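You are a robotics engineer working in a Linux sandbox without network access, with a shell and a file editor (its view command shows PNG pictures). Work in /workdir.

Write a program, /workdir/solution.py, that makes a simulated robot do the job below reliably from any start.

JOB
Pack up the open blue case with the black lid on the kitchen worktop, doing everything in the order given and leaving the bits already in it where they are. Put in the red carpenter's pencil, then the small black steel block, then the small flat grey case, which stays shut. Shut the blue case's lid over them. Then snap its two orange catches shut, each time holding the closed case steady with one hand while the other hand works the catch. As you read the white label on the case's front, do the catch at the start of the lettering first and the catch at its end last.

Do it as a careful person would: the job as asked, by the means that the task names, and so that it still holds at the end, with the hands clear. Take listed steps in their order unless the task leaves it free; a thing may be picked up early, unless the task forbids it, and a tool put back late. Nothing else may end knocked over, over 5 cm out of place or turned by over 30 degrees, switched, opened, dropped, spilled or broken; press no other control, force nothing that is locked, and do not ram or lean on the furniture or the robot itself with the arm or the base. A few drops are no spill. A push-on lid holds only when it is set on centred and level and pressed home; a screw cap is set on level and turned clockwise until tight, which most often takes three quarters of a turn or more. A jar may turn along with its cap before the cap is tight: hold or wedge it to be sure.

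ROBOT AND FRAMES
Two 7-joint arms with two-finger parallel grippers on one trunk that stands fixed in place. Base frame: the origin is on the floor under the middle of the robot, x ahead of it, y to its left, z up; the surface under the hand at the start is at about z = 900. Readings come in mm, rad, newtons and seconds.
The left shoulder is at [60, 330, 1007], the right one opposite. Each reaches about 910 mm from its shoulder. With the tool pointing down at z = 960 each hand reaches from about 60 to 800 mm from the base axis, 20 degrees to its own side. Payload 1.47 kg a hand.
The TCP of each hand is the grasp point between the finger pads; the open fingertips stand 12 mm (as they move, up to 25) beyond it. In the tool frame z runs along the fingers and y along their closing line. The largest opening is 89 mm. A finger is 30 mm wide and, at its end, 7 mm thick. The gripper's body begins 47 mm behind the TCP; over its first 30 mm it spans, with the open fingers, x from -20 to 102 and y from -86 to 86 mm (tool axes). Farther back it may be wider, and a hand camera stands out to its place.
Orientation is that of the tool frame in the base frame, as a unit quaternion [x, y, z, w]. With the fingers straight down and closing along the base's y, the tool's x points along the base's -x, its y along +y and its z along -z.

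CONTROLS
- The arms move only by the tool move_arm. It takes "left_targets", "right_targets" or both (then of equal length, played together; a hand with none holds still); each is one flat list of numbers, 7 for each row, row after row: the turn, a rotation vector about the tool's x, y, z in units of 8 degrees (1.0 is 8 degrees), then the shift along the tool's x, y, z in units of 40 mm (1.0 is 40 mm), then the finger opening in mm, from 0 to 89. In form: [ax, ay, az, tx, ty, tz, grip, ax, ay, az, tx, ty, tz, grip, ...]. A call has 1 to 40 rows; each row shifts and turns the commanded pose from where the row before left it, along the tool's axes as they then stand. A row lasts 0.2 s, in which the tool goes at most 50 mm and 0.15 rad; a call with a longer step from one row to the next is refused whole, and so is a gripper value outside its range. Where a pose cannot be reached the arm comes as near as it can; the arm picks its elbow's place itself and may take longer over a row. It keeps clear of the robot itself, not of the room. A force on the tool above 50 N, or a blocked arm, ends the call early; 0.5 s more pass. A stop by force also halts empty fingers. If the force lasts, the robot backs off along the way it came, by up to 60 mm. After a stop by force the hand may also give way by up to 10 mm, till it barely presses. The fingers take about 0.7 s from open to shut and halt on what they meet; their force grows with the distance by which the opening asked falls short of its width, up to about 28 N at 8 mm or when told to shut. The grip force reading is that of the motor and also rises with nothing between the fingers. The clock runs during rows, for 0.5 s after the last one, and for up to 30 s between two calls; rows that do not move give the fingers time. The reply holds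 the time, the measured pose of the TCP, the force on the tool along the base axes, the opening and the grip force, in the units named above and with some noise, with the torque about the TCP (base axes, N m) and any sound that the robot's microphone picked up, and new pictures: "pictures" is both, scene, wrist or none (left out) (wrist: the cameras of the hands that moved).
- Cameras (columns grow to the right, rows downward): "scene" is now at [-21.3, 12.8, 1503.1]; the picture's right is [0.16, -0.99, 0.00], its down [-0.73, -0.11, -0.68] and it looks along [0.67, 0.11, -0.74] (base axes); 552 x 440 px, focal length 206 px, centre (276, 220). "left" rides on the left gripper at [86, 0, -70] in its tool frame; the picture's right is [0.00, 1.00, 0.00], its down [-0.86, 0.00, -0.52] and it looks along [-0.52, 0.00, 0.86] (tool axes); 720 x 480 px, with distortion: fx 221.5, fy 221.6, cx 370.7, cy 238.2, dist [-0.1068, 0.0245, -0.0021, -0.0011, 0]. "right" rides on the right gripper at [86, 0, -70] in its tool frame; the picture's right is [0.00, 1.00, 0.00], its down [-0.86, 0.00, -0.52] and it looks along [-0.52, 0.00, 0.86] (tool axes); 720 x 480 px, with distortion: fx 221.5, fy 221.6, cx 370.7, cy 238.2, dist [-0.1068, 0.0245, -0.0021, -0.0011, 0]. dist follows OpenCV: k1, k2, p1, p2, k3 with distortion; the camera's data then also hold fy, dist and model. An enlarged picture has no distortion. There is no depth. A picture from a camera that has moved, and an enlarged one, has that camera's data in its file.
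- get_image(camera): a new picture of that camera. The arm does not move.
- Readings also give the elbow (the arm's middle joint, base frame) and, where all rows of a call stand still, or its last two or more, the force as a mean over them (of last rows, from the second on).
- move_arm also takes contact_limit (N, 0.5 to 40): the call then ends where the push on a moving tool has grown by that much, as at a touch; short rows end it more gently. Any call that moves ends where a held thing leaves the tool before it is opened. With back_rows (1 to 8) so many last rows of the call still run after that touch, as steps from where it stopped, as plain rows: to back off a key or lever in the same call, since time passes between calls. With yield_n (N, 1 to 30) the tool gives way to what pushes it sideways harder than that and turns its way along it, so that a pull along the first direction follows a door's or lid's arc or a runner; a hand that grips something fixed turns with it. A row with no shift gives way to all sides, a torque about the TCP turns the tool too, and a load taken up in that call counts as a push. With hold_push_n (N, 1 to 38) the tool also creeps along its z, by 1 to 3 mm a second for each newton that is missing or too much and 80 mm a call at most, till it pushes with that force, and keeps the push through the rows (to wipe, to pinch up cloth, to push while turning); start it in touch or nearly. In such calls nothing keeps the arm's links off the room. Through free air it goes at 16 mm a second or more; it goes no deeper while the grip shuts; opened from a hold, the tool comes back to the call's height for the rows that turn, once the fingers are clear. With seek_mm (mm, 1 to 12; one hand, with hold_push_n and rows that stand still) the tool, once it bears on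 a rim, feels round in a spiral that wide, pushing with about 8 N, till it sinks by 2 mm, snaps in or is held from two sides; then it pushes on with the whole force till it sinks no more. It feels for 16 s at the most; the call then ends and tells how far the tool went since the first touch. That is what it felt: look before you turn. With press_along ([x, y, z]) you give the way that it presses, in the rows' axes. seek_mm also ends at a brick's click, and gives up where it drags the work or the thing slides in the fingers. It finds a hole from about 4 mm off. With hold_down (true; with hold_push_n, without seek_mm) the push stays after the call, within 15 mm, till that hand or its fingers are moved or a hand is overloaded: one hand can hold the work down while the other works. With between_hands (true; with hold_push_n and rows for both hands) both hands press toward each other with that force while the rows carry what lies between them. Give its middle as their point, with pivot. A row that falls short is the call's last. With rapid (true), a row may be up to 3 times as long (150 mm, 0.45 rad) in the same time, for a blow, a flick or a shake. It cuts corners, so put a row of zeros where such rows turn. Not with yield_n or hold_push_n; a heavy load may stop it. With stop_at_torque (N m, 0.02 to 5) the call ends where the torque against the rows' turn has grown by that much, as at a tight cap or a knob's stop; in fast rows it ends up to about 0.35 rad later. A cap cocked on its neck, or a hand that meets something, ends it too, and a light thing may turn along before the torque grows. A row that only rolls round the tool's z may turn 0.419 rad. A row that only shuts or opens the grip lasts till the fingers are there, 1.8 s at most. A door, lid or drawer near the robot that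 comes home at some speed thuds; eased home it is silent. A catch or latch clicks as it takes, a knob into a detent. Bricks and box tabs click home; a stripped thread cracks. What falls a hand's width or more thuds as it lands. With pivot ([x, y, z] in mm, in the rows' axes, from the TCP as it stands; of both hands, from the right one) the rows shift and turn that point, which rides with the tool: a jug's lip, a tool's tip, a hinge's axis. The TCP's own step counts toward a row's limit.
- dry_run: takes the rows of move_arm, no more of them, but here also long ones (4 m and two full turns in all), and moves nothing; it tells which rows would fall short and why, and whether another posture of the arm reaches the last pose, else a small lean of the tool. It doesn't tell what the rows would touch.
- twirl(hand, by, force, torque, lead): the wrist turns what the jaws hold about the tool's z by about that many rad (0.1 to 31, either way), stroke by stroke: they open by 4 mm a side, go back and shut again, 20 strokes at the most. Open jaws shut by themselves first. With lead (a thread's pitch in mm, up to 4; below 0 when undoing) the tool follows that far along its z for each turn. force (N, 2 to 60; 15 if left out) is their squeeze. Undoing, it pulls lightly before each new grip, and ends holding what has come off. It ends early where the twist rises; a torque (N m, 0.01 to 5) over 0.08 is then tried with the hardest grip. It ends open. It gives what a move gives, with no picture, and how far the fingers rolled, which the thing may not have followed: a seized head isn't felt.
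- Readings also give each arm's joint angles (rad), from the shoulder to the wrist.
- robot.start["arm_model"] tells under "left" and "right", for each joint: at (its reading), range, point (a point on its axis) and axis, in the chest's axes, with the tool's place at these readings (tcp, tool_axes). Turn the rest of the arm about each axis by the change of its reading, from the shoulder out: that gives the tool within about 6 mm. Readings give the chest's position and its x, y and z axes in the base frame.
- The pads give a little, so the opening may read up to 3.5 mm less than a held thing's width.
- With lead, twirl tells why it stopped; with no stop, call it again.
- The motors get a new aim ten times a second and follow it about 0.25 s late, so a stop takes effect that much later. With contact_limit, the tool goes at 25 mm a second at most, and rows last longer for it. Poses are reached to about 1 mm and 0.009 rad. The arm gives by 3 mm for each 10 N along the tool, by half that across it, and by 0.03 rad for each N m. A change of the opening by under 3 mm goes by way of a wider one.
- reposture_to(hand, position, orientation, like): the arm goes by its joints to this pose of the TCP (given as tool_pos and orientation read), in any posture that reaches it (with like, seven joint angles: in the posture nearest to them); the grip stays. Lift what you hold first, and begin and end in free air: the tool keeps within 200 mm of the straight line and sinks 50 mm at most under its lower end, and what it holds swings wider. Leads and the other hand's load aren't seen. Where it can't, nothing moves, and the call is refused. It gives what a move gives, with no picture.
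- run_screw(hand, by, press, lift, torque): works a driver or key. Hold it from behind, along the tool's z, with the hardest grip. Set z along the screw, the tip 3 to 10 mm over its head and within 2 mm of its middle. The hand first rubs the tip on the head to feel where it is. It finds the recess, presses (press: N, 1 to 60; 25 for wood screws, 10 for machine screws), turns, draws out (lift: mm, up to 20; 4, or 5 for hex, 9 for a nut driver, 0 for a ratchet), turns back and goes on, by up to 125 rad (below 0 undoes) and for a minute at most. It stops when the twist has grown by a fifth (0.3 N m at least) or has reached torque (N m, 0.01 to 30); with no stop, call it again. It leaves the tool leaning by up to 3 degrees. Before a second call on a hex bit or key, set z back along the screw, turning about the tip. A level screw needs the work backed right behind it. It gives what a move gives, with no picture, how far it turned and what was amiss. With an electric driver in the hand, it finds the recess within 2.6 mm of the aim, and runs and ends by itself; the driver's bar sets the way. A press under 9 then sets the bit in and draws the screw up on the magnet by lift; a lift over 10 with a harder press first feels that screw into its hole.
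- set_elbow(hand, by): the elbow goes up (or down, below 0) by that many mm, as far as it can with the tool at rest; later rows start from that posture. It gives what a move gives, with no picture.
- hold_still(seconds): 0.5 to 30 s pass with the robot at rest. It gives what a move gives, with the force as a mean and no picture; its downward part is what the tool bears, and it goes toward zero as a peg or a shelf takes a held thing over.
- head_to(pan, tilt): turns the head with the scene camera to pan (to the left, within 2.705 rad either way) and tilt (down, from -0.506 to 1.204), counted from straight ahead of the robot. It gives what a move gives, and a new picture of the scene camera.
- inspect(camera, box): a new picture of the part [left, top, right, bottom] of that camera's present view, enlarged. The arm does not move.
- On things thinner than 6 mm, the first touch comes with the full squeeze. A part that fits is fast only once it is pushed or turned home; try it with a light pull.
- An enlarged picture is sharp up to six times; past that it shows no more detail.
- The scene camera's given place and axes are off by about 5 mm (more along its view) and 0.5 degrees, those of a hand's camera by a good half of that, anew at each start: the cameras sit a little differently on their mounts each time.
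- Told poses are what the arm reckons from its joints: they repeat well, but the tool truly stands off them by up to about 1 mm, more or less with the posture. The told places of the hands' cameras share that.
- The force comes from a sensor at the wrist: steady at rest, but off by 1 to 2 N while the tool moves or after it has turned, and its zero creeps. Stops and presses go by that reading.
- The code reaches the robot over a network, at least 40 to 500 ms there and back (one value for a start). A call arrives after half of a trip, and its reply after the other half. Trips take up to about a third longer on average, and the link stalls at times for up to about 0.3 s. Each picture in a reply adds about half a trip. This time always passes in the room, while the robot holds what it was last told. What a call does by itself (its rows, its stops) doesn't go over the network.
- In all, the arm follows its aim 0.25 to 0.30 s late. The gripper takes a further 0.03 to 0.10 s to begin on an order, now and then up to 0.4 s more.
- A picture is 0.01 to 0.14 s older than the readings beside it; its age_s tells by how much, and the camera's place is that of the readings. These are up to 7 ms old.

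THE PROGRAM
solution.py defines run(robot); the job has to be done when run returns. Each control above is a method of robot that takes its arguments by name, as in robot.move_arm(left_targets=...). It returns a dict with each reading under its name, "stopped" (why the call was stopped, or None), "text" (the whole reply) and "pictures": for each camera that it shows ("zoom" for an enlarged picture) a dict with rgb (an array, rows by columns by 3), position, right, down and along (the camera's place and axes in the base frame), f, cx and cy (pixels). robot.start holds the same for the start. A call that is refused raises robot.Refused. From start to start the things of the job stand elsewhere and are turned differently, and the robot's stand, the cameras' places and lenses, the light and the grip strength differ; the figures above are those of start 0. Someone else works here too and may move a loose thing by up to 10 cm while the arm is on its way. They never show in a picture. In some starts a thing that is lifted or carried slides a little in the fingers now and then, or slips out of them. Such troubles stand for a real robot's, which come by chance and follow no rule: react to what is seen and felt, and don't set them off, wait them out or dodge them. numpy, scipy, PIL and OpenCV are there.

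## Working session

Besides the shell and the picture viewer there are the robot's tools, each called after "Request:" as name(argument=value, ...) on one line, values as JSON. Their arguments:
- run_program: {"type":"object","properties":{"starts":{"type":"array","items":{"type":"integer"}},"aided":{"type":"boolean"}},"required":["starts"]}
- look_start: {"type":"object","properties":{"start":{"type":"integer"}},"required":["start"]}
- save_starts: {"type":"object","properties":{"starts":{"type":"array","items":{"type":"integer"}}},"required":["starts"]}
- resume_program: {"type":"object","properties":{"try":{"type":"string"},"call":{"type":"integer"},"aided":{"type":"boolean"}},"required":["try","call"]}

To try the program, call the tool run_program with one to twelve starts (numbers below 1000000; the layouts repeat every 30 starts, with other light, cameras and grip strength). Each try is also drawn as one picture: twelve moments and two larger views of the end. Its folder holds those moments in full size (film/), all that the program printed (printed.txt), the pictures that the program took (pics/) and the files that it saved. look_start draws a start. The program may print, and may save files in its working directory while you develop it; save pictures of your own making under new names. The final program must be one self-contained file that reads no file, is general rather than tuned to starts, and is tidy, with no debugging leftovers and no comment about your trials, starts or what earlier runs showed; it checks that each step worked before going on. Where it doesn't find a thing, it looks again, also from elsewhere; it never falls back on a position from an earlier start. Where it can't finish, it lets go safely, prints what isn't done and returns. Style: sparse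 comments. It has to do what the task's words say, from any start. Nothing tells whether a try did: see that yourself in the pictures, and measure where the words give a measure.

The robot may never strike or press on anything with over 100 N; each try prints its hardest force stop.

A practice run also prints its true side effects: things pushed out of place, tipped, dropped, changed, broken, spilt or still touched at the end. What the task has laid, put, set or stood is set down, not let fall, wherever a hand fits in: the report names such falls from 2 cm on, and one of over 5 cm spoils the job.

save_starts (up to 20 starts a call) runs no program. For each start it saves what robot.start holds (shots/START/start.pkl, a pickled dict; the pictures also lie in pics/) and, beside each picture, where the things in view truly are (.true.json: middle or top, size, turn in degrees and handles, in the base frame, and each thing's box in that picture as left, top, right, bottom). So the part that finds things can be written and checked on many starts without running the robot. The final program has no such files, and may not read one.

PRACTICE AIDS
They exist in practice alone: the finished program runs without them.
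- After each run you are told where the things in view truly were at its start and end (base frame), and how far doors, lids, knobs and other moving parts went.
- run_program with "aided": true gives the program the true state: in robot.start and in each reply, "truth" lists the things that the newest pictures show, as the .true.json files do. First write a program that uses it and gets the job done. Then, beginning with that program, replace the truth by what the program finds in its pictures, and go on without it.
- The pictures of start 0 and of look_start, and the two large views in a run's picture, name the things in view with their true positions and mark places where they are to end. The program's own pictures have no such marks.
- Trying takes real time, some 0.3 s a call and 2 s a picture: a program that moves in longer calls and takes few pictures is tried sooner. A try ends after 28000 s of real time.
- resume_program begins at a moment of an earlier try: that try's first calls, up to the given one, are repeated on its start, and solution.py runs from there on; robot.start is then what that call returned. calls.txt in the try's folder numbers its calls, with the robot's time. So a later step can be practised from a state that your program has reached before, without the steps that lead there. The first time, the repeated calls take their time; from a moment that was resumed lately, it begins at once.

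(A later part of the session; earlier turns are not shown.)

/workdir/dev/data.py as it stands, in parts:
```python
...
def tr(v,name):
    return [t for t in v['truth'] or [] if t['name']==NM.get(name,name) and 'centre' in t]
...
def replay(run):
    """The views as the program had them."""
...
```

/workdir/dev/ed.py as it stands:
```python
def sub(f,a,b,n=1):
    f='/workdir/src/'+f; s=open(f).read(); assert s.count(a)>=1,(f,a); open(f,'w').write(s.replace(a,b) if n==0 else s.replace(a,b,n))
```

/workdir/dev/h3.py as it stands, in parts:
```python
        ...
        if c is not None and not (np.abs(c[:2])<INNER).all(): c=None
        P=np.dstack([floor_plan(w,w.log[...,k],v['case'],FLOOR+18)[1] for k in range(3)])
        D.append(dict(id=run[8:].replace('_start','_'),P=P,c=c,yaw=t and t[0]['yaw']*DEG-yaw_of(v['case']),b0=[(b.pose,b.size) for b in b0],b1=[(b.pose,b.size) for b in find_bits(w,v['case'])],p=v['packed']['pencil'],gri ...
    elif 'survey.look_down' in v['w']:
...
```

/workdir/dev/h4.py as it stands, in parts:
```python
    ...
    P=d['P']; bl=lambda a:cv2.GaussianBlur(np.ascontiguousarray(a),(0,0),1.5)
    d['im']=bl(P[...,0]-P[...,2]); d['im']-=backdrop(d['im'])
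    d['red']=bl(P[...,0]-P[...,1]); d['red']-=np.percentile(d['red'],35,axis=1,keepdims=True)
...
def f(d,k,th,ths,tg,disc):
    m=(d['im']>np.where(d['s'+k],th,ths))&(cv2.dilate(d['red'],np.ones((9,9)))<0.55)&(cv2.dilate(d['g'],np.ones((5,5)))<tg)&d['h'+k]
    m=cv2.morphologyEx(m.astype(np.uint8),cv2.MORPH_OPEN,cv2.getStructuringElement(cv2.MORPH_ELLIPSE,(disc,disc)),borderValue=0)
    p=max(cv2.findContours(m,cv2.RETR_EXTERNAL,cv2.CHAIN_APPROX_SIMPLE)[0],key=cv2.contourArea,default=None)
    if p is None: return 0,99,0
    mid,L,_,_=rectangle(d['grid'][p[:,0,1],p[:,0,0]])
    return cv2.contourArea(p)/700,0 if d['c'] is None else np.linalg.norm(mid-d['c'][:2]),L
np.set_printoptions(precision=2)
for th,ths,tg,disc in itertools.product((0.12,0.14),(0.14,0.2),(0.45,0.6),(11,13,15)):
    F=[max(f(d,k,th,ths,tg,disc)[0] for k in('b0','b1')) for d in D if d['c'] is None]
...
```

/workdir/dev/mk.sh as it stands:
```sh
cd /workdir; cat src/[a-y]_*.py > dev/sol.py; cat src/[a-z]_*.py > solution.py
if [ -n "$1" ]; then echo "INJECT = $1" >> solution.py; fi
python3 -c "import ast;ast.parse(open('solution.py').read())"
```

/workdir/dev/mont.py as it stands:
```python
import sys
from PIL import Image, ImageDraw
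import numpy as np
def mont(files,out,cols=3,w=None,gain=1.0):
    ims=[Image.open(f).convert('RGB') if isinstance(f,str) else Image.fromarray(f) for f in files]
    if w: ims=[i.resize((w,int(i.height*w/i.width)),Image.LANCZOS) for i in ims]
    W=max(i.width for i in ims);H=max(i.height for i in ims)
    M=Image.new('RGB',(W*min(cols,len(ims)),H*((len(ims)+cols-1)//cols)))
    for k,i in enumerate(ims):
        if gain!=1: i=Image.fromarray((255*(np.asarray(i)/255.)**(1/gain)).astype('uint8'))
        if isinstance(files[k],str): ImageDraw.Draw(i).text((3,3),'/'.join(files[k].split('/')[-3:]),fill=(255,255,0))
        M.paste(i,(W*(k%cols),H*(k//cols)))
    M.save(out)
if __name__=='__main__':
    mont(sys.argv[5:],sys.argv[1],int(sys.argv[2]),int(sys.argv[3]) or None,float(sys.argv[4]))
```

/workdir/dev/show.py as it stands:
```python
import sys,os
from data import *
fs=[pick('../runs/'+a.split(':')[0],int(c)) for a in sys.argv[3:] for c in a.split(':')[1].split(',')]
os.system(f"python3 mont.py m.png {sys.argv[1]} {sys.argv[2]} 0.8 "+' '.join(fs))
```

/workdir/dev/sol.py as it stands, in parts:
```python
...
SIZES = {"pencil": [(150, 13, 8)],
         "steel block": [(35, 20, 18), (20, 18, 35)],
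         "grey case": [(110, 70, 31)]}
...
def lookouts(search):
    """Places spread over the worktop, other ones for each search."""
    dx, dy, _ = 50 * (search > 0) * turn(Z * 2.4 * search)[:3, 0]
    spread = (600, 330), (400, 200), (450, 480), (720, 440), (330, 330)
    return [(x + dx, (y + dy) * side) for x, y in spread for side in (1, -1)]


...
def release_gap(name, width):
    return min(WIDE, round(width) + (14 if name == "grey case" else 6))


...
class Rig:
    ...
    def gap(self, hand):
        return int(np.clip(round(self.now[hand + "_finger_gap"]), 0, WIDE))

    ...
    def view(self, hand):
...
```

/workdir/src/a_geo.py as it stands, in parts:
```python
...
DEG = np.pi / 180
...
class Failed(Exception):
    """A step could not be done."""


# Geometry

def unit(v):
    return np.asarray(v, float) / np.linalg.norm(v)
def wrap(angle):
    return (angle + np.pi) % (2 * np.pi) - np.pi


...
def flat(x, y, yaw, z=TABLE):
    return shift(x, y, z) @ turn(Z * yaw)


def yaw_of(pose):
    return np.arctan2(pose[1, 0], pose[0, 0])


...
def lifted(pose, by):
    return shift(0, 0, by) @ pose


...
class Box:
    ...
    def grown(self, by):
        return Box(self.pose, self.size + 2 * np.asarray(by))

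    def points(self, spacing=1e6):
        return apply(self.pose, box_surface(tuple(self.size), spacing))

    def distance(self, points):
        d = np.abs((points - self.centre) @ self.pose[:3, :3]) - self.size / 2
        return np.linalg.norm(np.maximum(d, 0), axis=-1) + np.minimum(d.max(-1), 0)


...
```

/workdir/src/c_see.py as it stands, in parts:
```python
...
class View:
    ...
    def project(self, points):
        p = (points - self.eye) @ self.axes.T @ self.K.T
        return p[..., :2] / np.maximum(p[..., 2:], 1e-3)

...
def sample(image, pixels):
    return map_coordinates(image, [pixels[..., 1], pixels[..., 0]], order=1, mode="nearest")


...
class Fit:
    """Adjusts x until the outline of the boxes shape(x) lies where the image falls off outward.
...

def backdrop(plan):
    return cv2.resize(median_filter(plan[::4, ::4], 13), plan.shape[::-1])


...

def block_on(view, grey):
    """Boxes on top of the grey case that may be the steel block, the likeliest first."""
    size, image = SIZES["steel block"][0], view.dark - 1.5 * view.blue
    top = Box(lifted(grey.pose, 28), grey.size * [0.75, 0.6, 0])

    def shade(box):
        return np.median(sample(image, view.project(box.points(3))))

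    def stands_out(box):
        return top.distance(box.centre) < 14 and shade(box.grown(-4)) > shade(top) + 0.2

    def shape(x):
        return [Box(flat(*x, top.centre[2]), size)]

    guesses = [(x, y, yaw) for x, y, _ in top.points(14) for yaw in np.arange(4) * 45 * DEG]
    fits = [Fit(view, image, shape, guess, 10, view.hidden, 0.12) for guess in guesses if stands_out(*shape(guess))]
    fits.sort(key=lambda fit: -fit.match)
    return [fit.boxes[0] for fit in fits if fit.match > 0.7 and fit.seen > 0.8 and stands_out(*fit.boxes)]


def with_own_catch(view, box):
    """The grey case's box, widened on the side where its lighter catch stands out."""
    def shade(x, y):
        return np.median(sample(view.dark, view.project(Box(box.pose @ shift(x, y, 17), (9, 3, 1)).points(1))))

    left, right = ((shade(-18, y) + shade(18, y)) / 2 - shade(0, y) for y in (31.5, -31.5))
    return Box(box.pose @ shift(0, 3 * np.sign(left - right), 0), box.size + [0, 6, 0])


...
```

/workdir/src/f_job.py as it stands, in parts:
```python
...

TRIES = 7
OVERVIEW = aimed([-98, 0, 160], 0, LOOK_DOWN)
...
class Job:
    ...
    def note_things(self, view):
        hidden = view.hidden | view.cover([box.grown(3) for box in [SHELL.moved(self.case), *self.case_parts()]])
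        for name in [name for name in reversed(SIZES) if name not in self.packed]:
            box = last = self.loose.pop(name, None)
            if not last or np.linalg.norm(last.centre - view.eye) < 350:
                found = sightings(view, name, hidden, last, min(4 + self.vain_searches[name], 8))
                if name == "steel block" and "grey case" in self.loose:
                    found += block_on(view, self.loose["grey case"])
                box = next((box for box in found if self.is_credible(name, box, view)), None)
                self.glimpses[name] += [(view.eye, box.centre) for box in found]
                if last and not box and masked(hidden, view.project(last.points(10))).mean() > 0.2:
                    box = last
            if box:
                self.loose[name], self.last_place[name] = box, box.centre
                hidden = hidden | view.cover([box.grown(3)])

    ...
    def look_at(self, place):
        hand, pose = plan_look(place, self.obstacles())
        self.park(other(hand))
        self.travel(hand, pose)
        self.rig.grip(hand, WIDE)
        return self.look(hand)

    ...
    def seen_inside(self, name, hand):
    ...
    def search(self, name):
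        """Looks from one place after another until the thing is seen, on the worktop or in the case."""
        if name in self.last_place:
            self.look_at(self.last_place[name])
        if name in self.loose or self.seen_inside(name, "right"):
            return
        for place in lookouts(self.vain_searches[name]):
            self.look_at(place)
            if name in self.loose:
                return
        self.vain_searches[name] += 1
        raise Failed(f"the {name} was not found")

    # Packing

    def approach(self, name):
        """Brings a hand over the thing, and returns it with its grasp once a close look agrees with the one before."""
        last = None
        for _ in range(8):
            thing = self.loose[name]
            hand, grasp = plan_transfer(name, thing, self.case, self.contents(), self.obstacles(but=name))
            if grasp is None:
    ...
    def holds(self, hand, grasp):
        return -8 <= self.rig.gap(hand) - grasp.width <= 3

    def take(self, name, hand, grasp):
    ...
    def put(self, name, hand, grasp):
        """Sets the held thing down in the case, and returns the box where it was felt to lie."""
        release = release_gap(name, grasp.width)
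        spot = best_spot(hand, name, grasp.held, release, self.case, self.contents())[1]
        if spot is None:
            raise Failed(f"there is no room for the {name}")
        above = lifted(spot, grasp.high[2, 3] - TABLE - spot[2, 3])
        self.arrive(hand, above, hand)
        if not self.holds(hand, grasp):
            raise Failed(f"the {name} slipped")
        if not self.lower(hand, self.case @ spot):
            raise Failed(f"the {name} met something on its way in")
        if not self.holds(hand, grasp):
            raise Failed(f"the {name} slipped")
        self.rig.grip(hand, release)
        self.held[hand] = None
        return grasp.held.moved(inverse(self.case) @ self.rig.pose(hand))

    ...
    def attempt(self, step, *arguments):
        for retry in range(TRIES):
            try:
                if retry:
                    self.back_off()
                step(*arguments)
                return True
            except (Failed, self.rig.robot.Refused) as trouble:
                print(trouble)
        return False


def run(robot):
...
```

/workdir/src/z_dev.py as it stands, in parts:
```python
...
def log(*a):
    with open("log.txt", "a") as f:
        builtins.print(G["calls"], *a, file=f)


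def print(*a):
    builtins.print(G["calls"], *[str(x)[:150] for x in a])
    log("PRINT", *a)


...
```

View /workdir/dev/m.png

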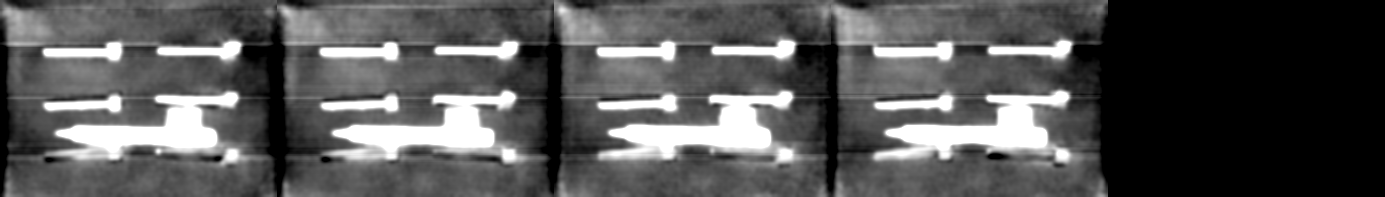

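```bash
cd /workdir/dev; cat > slips.py <<'EOF'
import glob,re,collections
T=collections.Counter()
for f in sorted(glob.glob('../runs/0[1-9]*/log.txt')):
    cur=None; out=[]
    for l in open(f):
        m=re.match(r'\d+ plan (pencil|steel block|grey case)',l)
        if m: name=m[1]
        m=re.match(r'\d+ move take \w+ (\S+) 2 .* gap (\S+)',l)
        if m and 'STOP' not in l and (9<float(m[2])<22 or 31<float(m[2])<37 and name[0]=='s' or 70<float(m[2])<78):
            cur=[name[0]+('L' if 31<float(m[2])<37 else ''),'ok',float(m[1])]; out.append(cur)
        m=re.match(r'\d+ move \S+ \w+ (\S+) .*(held thing|INJECTED)',l)
        if m and cur: cur[1]='inj' if m[2]=='INJECTED' else 'SLIP'; cur[2]=round(float(m[1])-cur[2],1)
    for c in out: T[c[0],c[1]]+=1
    if any(c[1]=='SLIP' for c in out): print(f[8:-8],*[c[0]+':'+c[1]+(str(c[2]) if c[1]=='SLIP' else '') for c in out])
print(sorted(T.items()))
EOF
python3 slips.py; grep -E "look|plan" ../runs/021_start312/log.txt | grep -v " move " | awk '$1>=40 && $1<=80' | sed 's/case .* lid 95 \[[^]]*\]//' | cut -c1-120; python3 show.py 2 720 021_start312:44,47
```

```text
011_start23 p:ok s:SLIP4.2 sL:ok g:ok
011_start28 p:ok s:SLIP5.6 sL:ok g:ok
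011_start8 p:ok sL:ok sL:SLIP6.4 g:ok
012_start13 p:ok sL:SLIP2.2 sL:ok g:ok
013_start40 p:ok sL:SLIP2.3 sL:ok g:ok
016_start111 p:ok s:inj s:inj sL:inj s:ok g:SLIP3.0 g:ok
018_start36 p:inj p:inj s:SLIP2.1 s:ok g:ok
021_start300 p:ok s:inj s:ok g:SLIP2.5 g:ok
021_start302 p:ok sL:inj sL:SLIP2.0 sL:SLIP2.0 sL:SLIP2.6 sL:SLIP5.4 sL:ok g:ok
021_start309 p:ok sL:inj sL:SLIP2.3 s:ok g:ok
021_start311 p:ok sL:inj sL:SLIP3.6 sL:ok g:ok
[(('g', 'SLIP'), 2), (('g', 'inj'), 5), (('g', 'ok'), 58), (('p', 'inj'), 7), (('p', 'ok'), 61), (('s', 'SLIP'), 3), (('s', 'inj'), 16), (('s', 'ok'), 25), (('sL', 'SLIP'), 9), (('sL', 'inj'), 20), (('sL', 'ok'), 29)]
44 look search.look_at right  | ste [ 1.5  2.5 50. ] | gre [-0.1 -2.7 -0.6] 5.1s
44 plan steel block [ 485.1 -147.8  943.5] 121 right (0, 0, 0, 22, 2) 6.7 1.7 14.4
47 look approach right  | ste [-4.6 -3.6 60.4] | gre [-1.7 -1.1 -0. ] 2.3s
47 plan steel block [ 489.  -155.5  943.5] 131 right (3, 0, 0, 22, 2) 8.3 5.7 8.1
58 look search.look_at right  | ste [-12.3   7.4 -32.7] | gre [ 1.7 -2.7 -0.1] 2.6s
58 plan steel block [ 503.8 -158.   943.5] -18 right (1, 0, 0, 22, 2) 8.3 5.7 8.1
61 look approach right  | ste [ 2.   4.8 36.9] | gre [-2.9 -0.2 -0.9] 4.3s
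61 plan steel block [ 489.3 -159.1  943.5] 52 right (1, 0, 0, 22, 2) 8.3 5.7 8.1
63 look approach right  | ste [ -5.9   5.4 -61.9] | gre [-0.5 -1.1  0.3] 3.5s
63 plan steel block [ 497.1 -157.7  943.5] 133 right (3, 0, 0, 22, 2) 8.3 5.7 8.1
74 look search.look_at right  | ste [ -9.1   5.2 -36.6] | gre [ 1.2 -2.3  0.1] 1.9s
74 plan steel block [ 503.7 -164.8  943.5] -41 right (1, 0, 0, 22, 2) 8.3 5.8 8.1
77 look approach right  | ste [ 1.3  4.2 37.7] | gre [-3.1  0.   1.3] 3.6s
77 plan steel block [ 493.4 -163.1  943.5] 34 right (1, 0, 0, 22, 2) 8.3 5.7 8.1
```

View /workdir/dev/m.png

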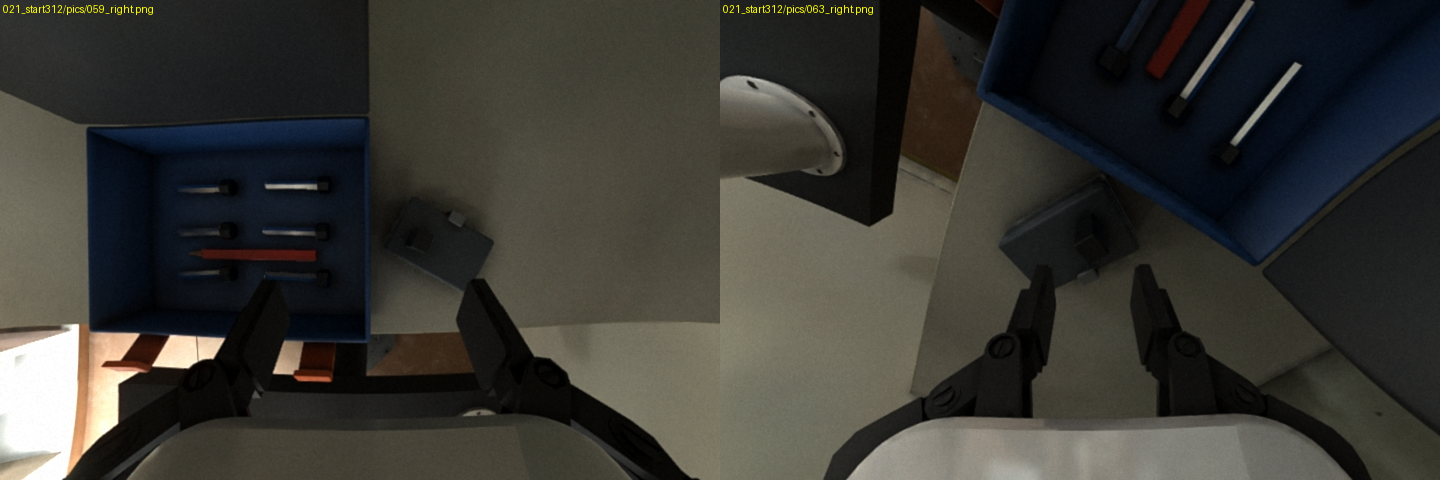

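```bash
cd /workdir/dev; cat > /tmp/e.py <<'EOF'
from ed import sub
s=open('/workdir/src/c_see.py').read()
a=s.index('def block_on'); b=s.index('def with_own_catch')
s=s[:a]+'''def block_on(view, grey):
    """Boxes on top of the grey case that may be the steel block, the likeliest first."""
    image, fits = view.dark - 1.5 * view.blue, []
    top = Box(lifted(grey.pose, 19), grey.size * [0.75, 0.6, 0])

    def shade(box):
        return np.median(sample(image, view.project(box.points(3))))

    def stands_out(box):
        return top.grown([0, 0, 50]).distance(box.centre) < 14 and shade(box.grown(-4)) > shade(top) + 0.2

    for size, (x, y, z), quarter in itertools.product(SIZES["steel block"], top.points(14), range(4)):
        def shape(values):
            return [Box(flat(*values, z + size[2] / 2), size)]

        guess = x, y, quarter * np.pi / 4
        if stands_out(*shape(guess)):
            fits.append(Fit(view, image, shape, guess, 10, view.hidden, 0.12))
    fits.sort(key=lambda fit: -fit.match - fit.contrast)
    return [fit.boxes[0] for fit in fits if fit.match > 0.7 and fit.seen > 0.8 and stands_out(*fit.boxes)]


'''+s[b:]
open('/workdir/src/c_see.py','w').write(s)
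sub('c_see.py','''def backdrop(plan):
    return cv2.resize(median_filter(plan[::4, ::4], 13), plan.shape[::-1])
''','''def backdrop(plan, rank=50):
    return cv2.resize(percentile_filter(plan[::4, ::4], rank, 13), plan.shape[::-1])
''')
sub('a_geo.py','median_filter','percentile_filter')
sub('f_job.py','''        return -8 <= self.rig.gap(hand) - grasp.width <= 3
''','''        return any(max(side - 8, 4) <= self.rig.gap(hand) <= side + 3 for side in grasp.held.size)
''')
sub('f_job.py','''        release = release_gap(name, grasp.width)
''','''        release = release_gap(name, max(grasp.width, self.rig.gap(hand) - 1))
''')
sub('a_geo.py','''    """A step could not be done."""
''','''    """A step could not be done."""


class Lost(Failed):
    """A thing is nowhere to be seen, so that trying again is no use."""
''')
s=open('/workdir/src/f_job.py').read()
a=s.index('        if name in self.loose or self.seen_inside(name, "right"):'); b=s.index('    # Packing')
s=s[:a]+'''        while self.vain_searches[name] < SEARCHES:
            if name in self.loose or self.seen_inside(name, "left" if self.vain_searches[name] % 2 else "right"):
                return
            for place in lookouts(self.vain_searches[name]):
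                self.look_at(place)
                if name in self.loose:
                    return
            self.vain_searches[name] += 1
        raise Lost(f"the {name} was not found")

'''+s[b:]
open('/workdir/src/f_job.py','w').write(s)
sub('f_job.py','TRIES = 7','TRIES, SEARCHES = 12, 4')
sub('f_job.py','min(4 + self.vain_searches[name], 8)','4 + self.vain_searches[name]')
sub('f_job.py','''                print(trouble)
''','''                print(trouble)
                if isinstance(trouble, Lost):
                    break
''')
EOF
PYTHONPATH=. python3 /tmp/e.py; sh mk.sh; export OMP_NUM_THREADS=1; cat > g1.py <<'EOF'
import sys,time
from data import *
nf=n=0
for run in sorted(sum([glob.glob('../runs/'+a) for a in sys.argv[1:]],[])):
  out=[]
  for v,w in replay(run):
    if 'grey case' not in v['loose'] or len(v['packed'])>1 or v['held']: continue
    g=Box(*v['loose']['grey case'])
    if np.linalg.norm(g.centre-w.eye)>450: continue
    t=tr(v,'steel block'); on=bool(t) and t[0]['centre'][2]>938
    t0=time.time(); r=block_on(w,g); dt=time.time()-t0
    if on: out.append(f"{'S' if r[0].size[2]>30 else 'L'}{'S' if t[0]['centre'][2]>950 else 'L'}:{np.linalg.norm((r[0].centre-t[0]['centre'])[:2]):.0f}mm,{wrap(2*(yaw_of(r[0].pose)-t[0]['yaw']*DEG))/2/DEG:.0f}d,{dt:.0f}s" if r else '-')
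    else: n+=1; nf+=bool(r)
  if out: print(run[8:],*out)
print('false',nf,'of',n)
EOF
python3 g1.py '016_*' '021_*' & 
sed -i "s/floor_plan(w,w.log\[...,k\],v\['case'\],FLOOR+18)\[1\]/floor_plan(w,w.log[...,k],v['case'],floor_grid(23))/; s/floor_plan(w,w.red,v\['case'\],23)\[0\]/floor_grid(23)/" h3.py; python3 h3.py '0[12][1-9]_*' >/dev/null
sed -i "s/d\['im'\]-=backdrop(d\['im'\])/d['ims']={r:d['im']-backdrop(d['im'],r) for r in (50,35,25)}/; s/m=(d\['im'\]>np.where(d\['s'+k\],th,ths))/m=(d['ims'][ths]>th)/; s/(0.12,0.14),(0.14,0.2),(0.45,0.6),(11,13,15)/(0.125,0.145,0.165),(50,35,25),(0.6,0.75),(15,)/" h4.py; python3 h4.py; wait
```

```text
016_start65 LL:11mm,-73d,1s LL:3mm,10d,1s - SL:1mm,47d,1s LL:1mm,6d,1s - LL:10mm,-73d,1s LL:3mm,5d,1s - LL:2mm,15d,1s LL:1mm,6d,1s - LL:11mm,-71d,1s LL:4mm,-7d,1s - SL:0mm,60d,1s LL:1mm,4d,1s - LL:10mm,-71d,1s LL:3mm,7d,1s - SL:0mm,28d,1s LL:1mm,6d,1s - LL:11mm,-73d,1s LL:3mm,6d,1s - SL:0mm,-85d,1s LL:1mm,3d,1s -
016_start72 LL:4mm,-0d,0s LL:4mm,4d,0s - LL:2mm,-0d,1s LL:4mm,2d,1s - LL:5mm,-3d,0s LL:4mm,5d,1s - LL:2mm,2d,1s LL:4mm,1d,1s - LL:4mm,0d,0s LL:4mm,6d,1s - LL:2mm,3d,1s LL:4mm,1d,1s - LL:4mm,1d,1s LL:3mm,3d,1s - LL:2mm,1d,1s LL:2mm,1d,1s - LL:5mm,-4d,1s LL:4mm,5d,1s - LL:2mm,2d,1s LL:4mm,-1d,1s - LL:4mm,-2d,1s LL:4mm,5d,1s - LL:2mm,1d,1s SL:5mm,-89d,1s -
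021_start312 SS:2mm,0d,1s SS:3mm,-68d,0s SS:2mm,-56d,1s SS:1mm,42d,0s SS:1mm,-59d,1s SS:3mm,-38d,1s SS:1mm,-42d,1s SS:2mm,-50d,1s SS:1mm,-50d,1s SS:1mm,-46d,1s SS:3mm,-28d,1s SS:1mm,-32d,1s SS:4mm,-19d,1s SS:1mm,-42d,1s SS:0mm,-35d,1s SS:1mm,-29d,1s SS:1mm,-29d,1s SS:1mm,-29d,1s
false 1 of 184
0.125 50 0.6 15 false [0.21 0.21 0.23] true [0. 0. 0. 0.] err [99. 99. 99. 99.] L [45. 46. 46.]
0.125 50 0.75 15 false [0.21 0.21 0.23] true [0. 0. 0. 0.] err [99. 99. 99. 99.] L [45. 46. 47.]
0.125 35 0.6 15 false [0.69 0.8  0.93] true [0.54 0.57 0.57 0.58] err [  7.   7.   7. 131.] L [47. 48. 50.]
0.125 35 0.75 15 false [0.69 0.8  0.93] true [0.54 0.57 0.57 0.58] err [  7.   7.   7. 131.] L [48. 50. 50.]
0.125 25 0.6 15 false [5.26 5.52 5.7 ] true [0.62 0.78 0.8  0.85] err [252. 255. 256. 257.] L [151. 152. 176.]
0.125 25 0.75 15 false [5.26 5.52 5.7 ] true [0.62 0.8  0.81 0.85] err [252. 255. 256. 257.] L [151. 152. 176.]
0.145 50 0.6 15 false [0 0 0] true [0. 0. 0. 0.] err [99. 99. 99. 99.] L [42. 46. 46.]
0.145 50 0.75 15 false [0 0 0] true [0. 0. 0. 0.] err [99. 99. 99. 99.] L [43. 46. 47.]
0.145 35 0.6 15 false [0.63 0.65 0.73] true [0.47 0.54 0.54 0.54] err [  7.   7.   7. 131.] L [46. 48. 49.]
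0.145 35 0.75 15 false [0.63 0.65 0.73] true [0.54 0.54 0.54 0.55] err [  7.   8.   8. 131.] L [48. 49. 50.]
0.145 25 0.6 15 false [2.63 2.97 4.78] true [0.53 0.59 0.67 0.68] err [256. 257. 257. 257.] L [110. 112. 151.]
0.145 25 0.75 15 false [2.63 2.97 4.78] true [0.53 0.59 0.67 0.68] err [256. 257. 257. 257.] L [110. 112. 151.]
0.165 50 0.6 15 false [0 0 0] true [0. 0. 0. 0.] err [99. 99. 99. 99.] L [42. 45. 46.]
0.165 50 0.75 15 false [0 0 0] true [0. 0. 0. 0.] err [99. 99. 99. 99.] L [43. 45. 47.]
0.165 35 0.6 15 false [0.56 0.57 0.62] true [0.   0.27 0.5  0.5 ] err [ 6.  8. 12. 99.] L [46. 46. 46.]
0.165 35 0.75 15 false [0.56 0.57 0.62] true [0.44 0.5  0.5  0.51] err [6. 8. 8. 8.] L [46. 47. 48.]
0.165 25 0.6 15 false [1.88 1.95 4.52] true [0.38 0.47 0.55 0.55] err [248. 258. 259. 260.] L [ 80.  81. 147.]
0.165 25 0.75 15 false [1.88 1.95 4.52] true [0.38 0.47 0.55 0.55] err [248. 258. 259. 260.] L [ 80.  81. 147.]
```

```bash
cd /workdir; ls; ls src dev runs; wc -l src/*; cat dev/final.sh dev/mk.sh
```

```text
dev
pics
runs
shots
solution.py
src
start0
dev:
audit.py
base.py
build.sh
cands.pkl
data.py
e1.py
e2.py
e3.py
e4.py
ed.py
f1.py
f2.py
f3.py
f4.py
f5.py
f6.py
f7.py
f8.py
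f9.py
final.sh
g1.py
g2.py
good_020.py
grid.py
h1.py
h2.py
h3.py
h4.py
h5.py
kin.py
lab.py
lib0.py
m.png
m2.png
mk.sh
mont.py
ov.py
packed.py
room.py
rows.pkl
sc0.png
sc1.png
sc2.png
show.py
sim.py
sim2.py
slips.py
sol.py
t1.py
t2.py
t3.py
t4.py
t_lid.py
tab.py
top.py
truth.py
v1.py
v2.py
v3.py
v4.py
v5.py
v6.py
v7.py
w1.py

runs:
002_start1
004_start0
005_start0
006_start0
007_start0
008_start0
009_start0
010_start15
010_start16
010_start2
010_start23
010_start28
010_start9
011_start15
011_start16
011_start22
011_start23
011_start28
011_start8
012_start1
012_start13
012_start15
012_start20
012_start22
012_start23
013_start33
013_start34
013_start35
013_start36
013_start37
013_start40
013_start41
013_start42
013_start44
013_start52
014_start42
014_start77
014_start78
014_start79
014_start81
014_start84
014_start85
014_start86
014_start87
014_start89
015_start85
016_start109
016_start111
016_start61
016_start64
016_start65
016_start72
017_start64
017_start65
017_start72
018_start33
018_start34
018_start35
018_start36
019_start37
019_start40
019_start41
019_start44
019_start52
019_start65
020_start200
020_start201
020_start202
020_start203
020_start204
020_start205
020_start206
020_start207
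020_start208
020_start209
021_start300
021_start301
021_start302
021_start303
021_start304
021_start305
021_start308
021_start309
021_start310
021_start311
021_start312
021_start313

src:
a_geo.py
b_things.py
c_see.py
d_plan.py
e_rig.py
f_job.py
z_dev.py
  148 src/a_geo.py
   41 src/b_things.py
  353 src/c_see.py
  270 src/d_plan.py
   55 src/e_rig.py
  410 src/f_job.py
  152 src/z_dev.py
 1429 total
cd /workdir; cat src/[a-y]_*.py | grep -v -E '\.(info|dbg[0-9]?)\b' > solution.py
python3 -c "import ast;ast.parse(open('solution.py').read())"; python3 -m pyflakes solution.py 2>&1 | head; wc solution.py; awk 'length>120{print FILENAME": "FNR": "length}' solution.py
cd /workdir; cat src/[a-y]_*.py > dev/sol.py; cat src/[a-z]_*.py > solution.py
if [ -n "$1" ]; then echo "INJECT = $1" >> solution.py; fi
python3 -c "import ast;ast.parse(open('solution.py').read())"
```

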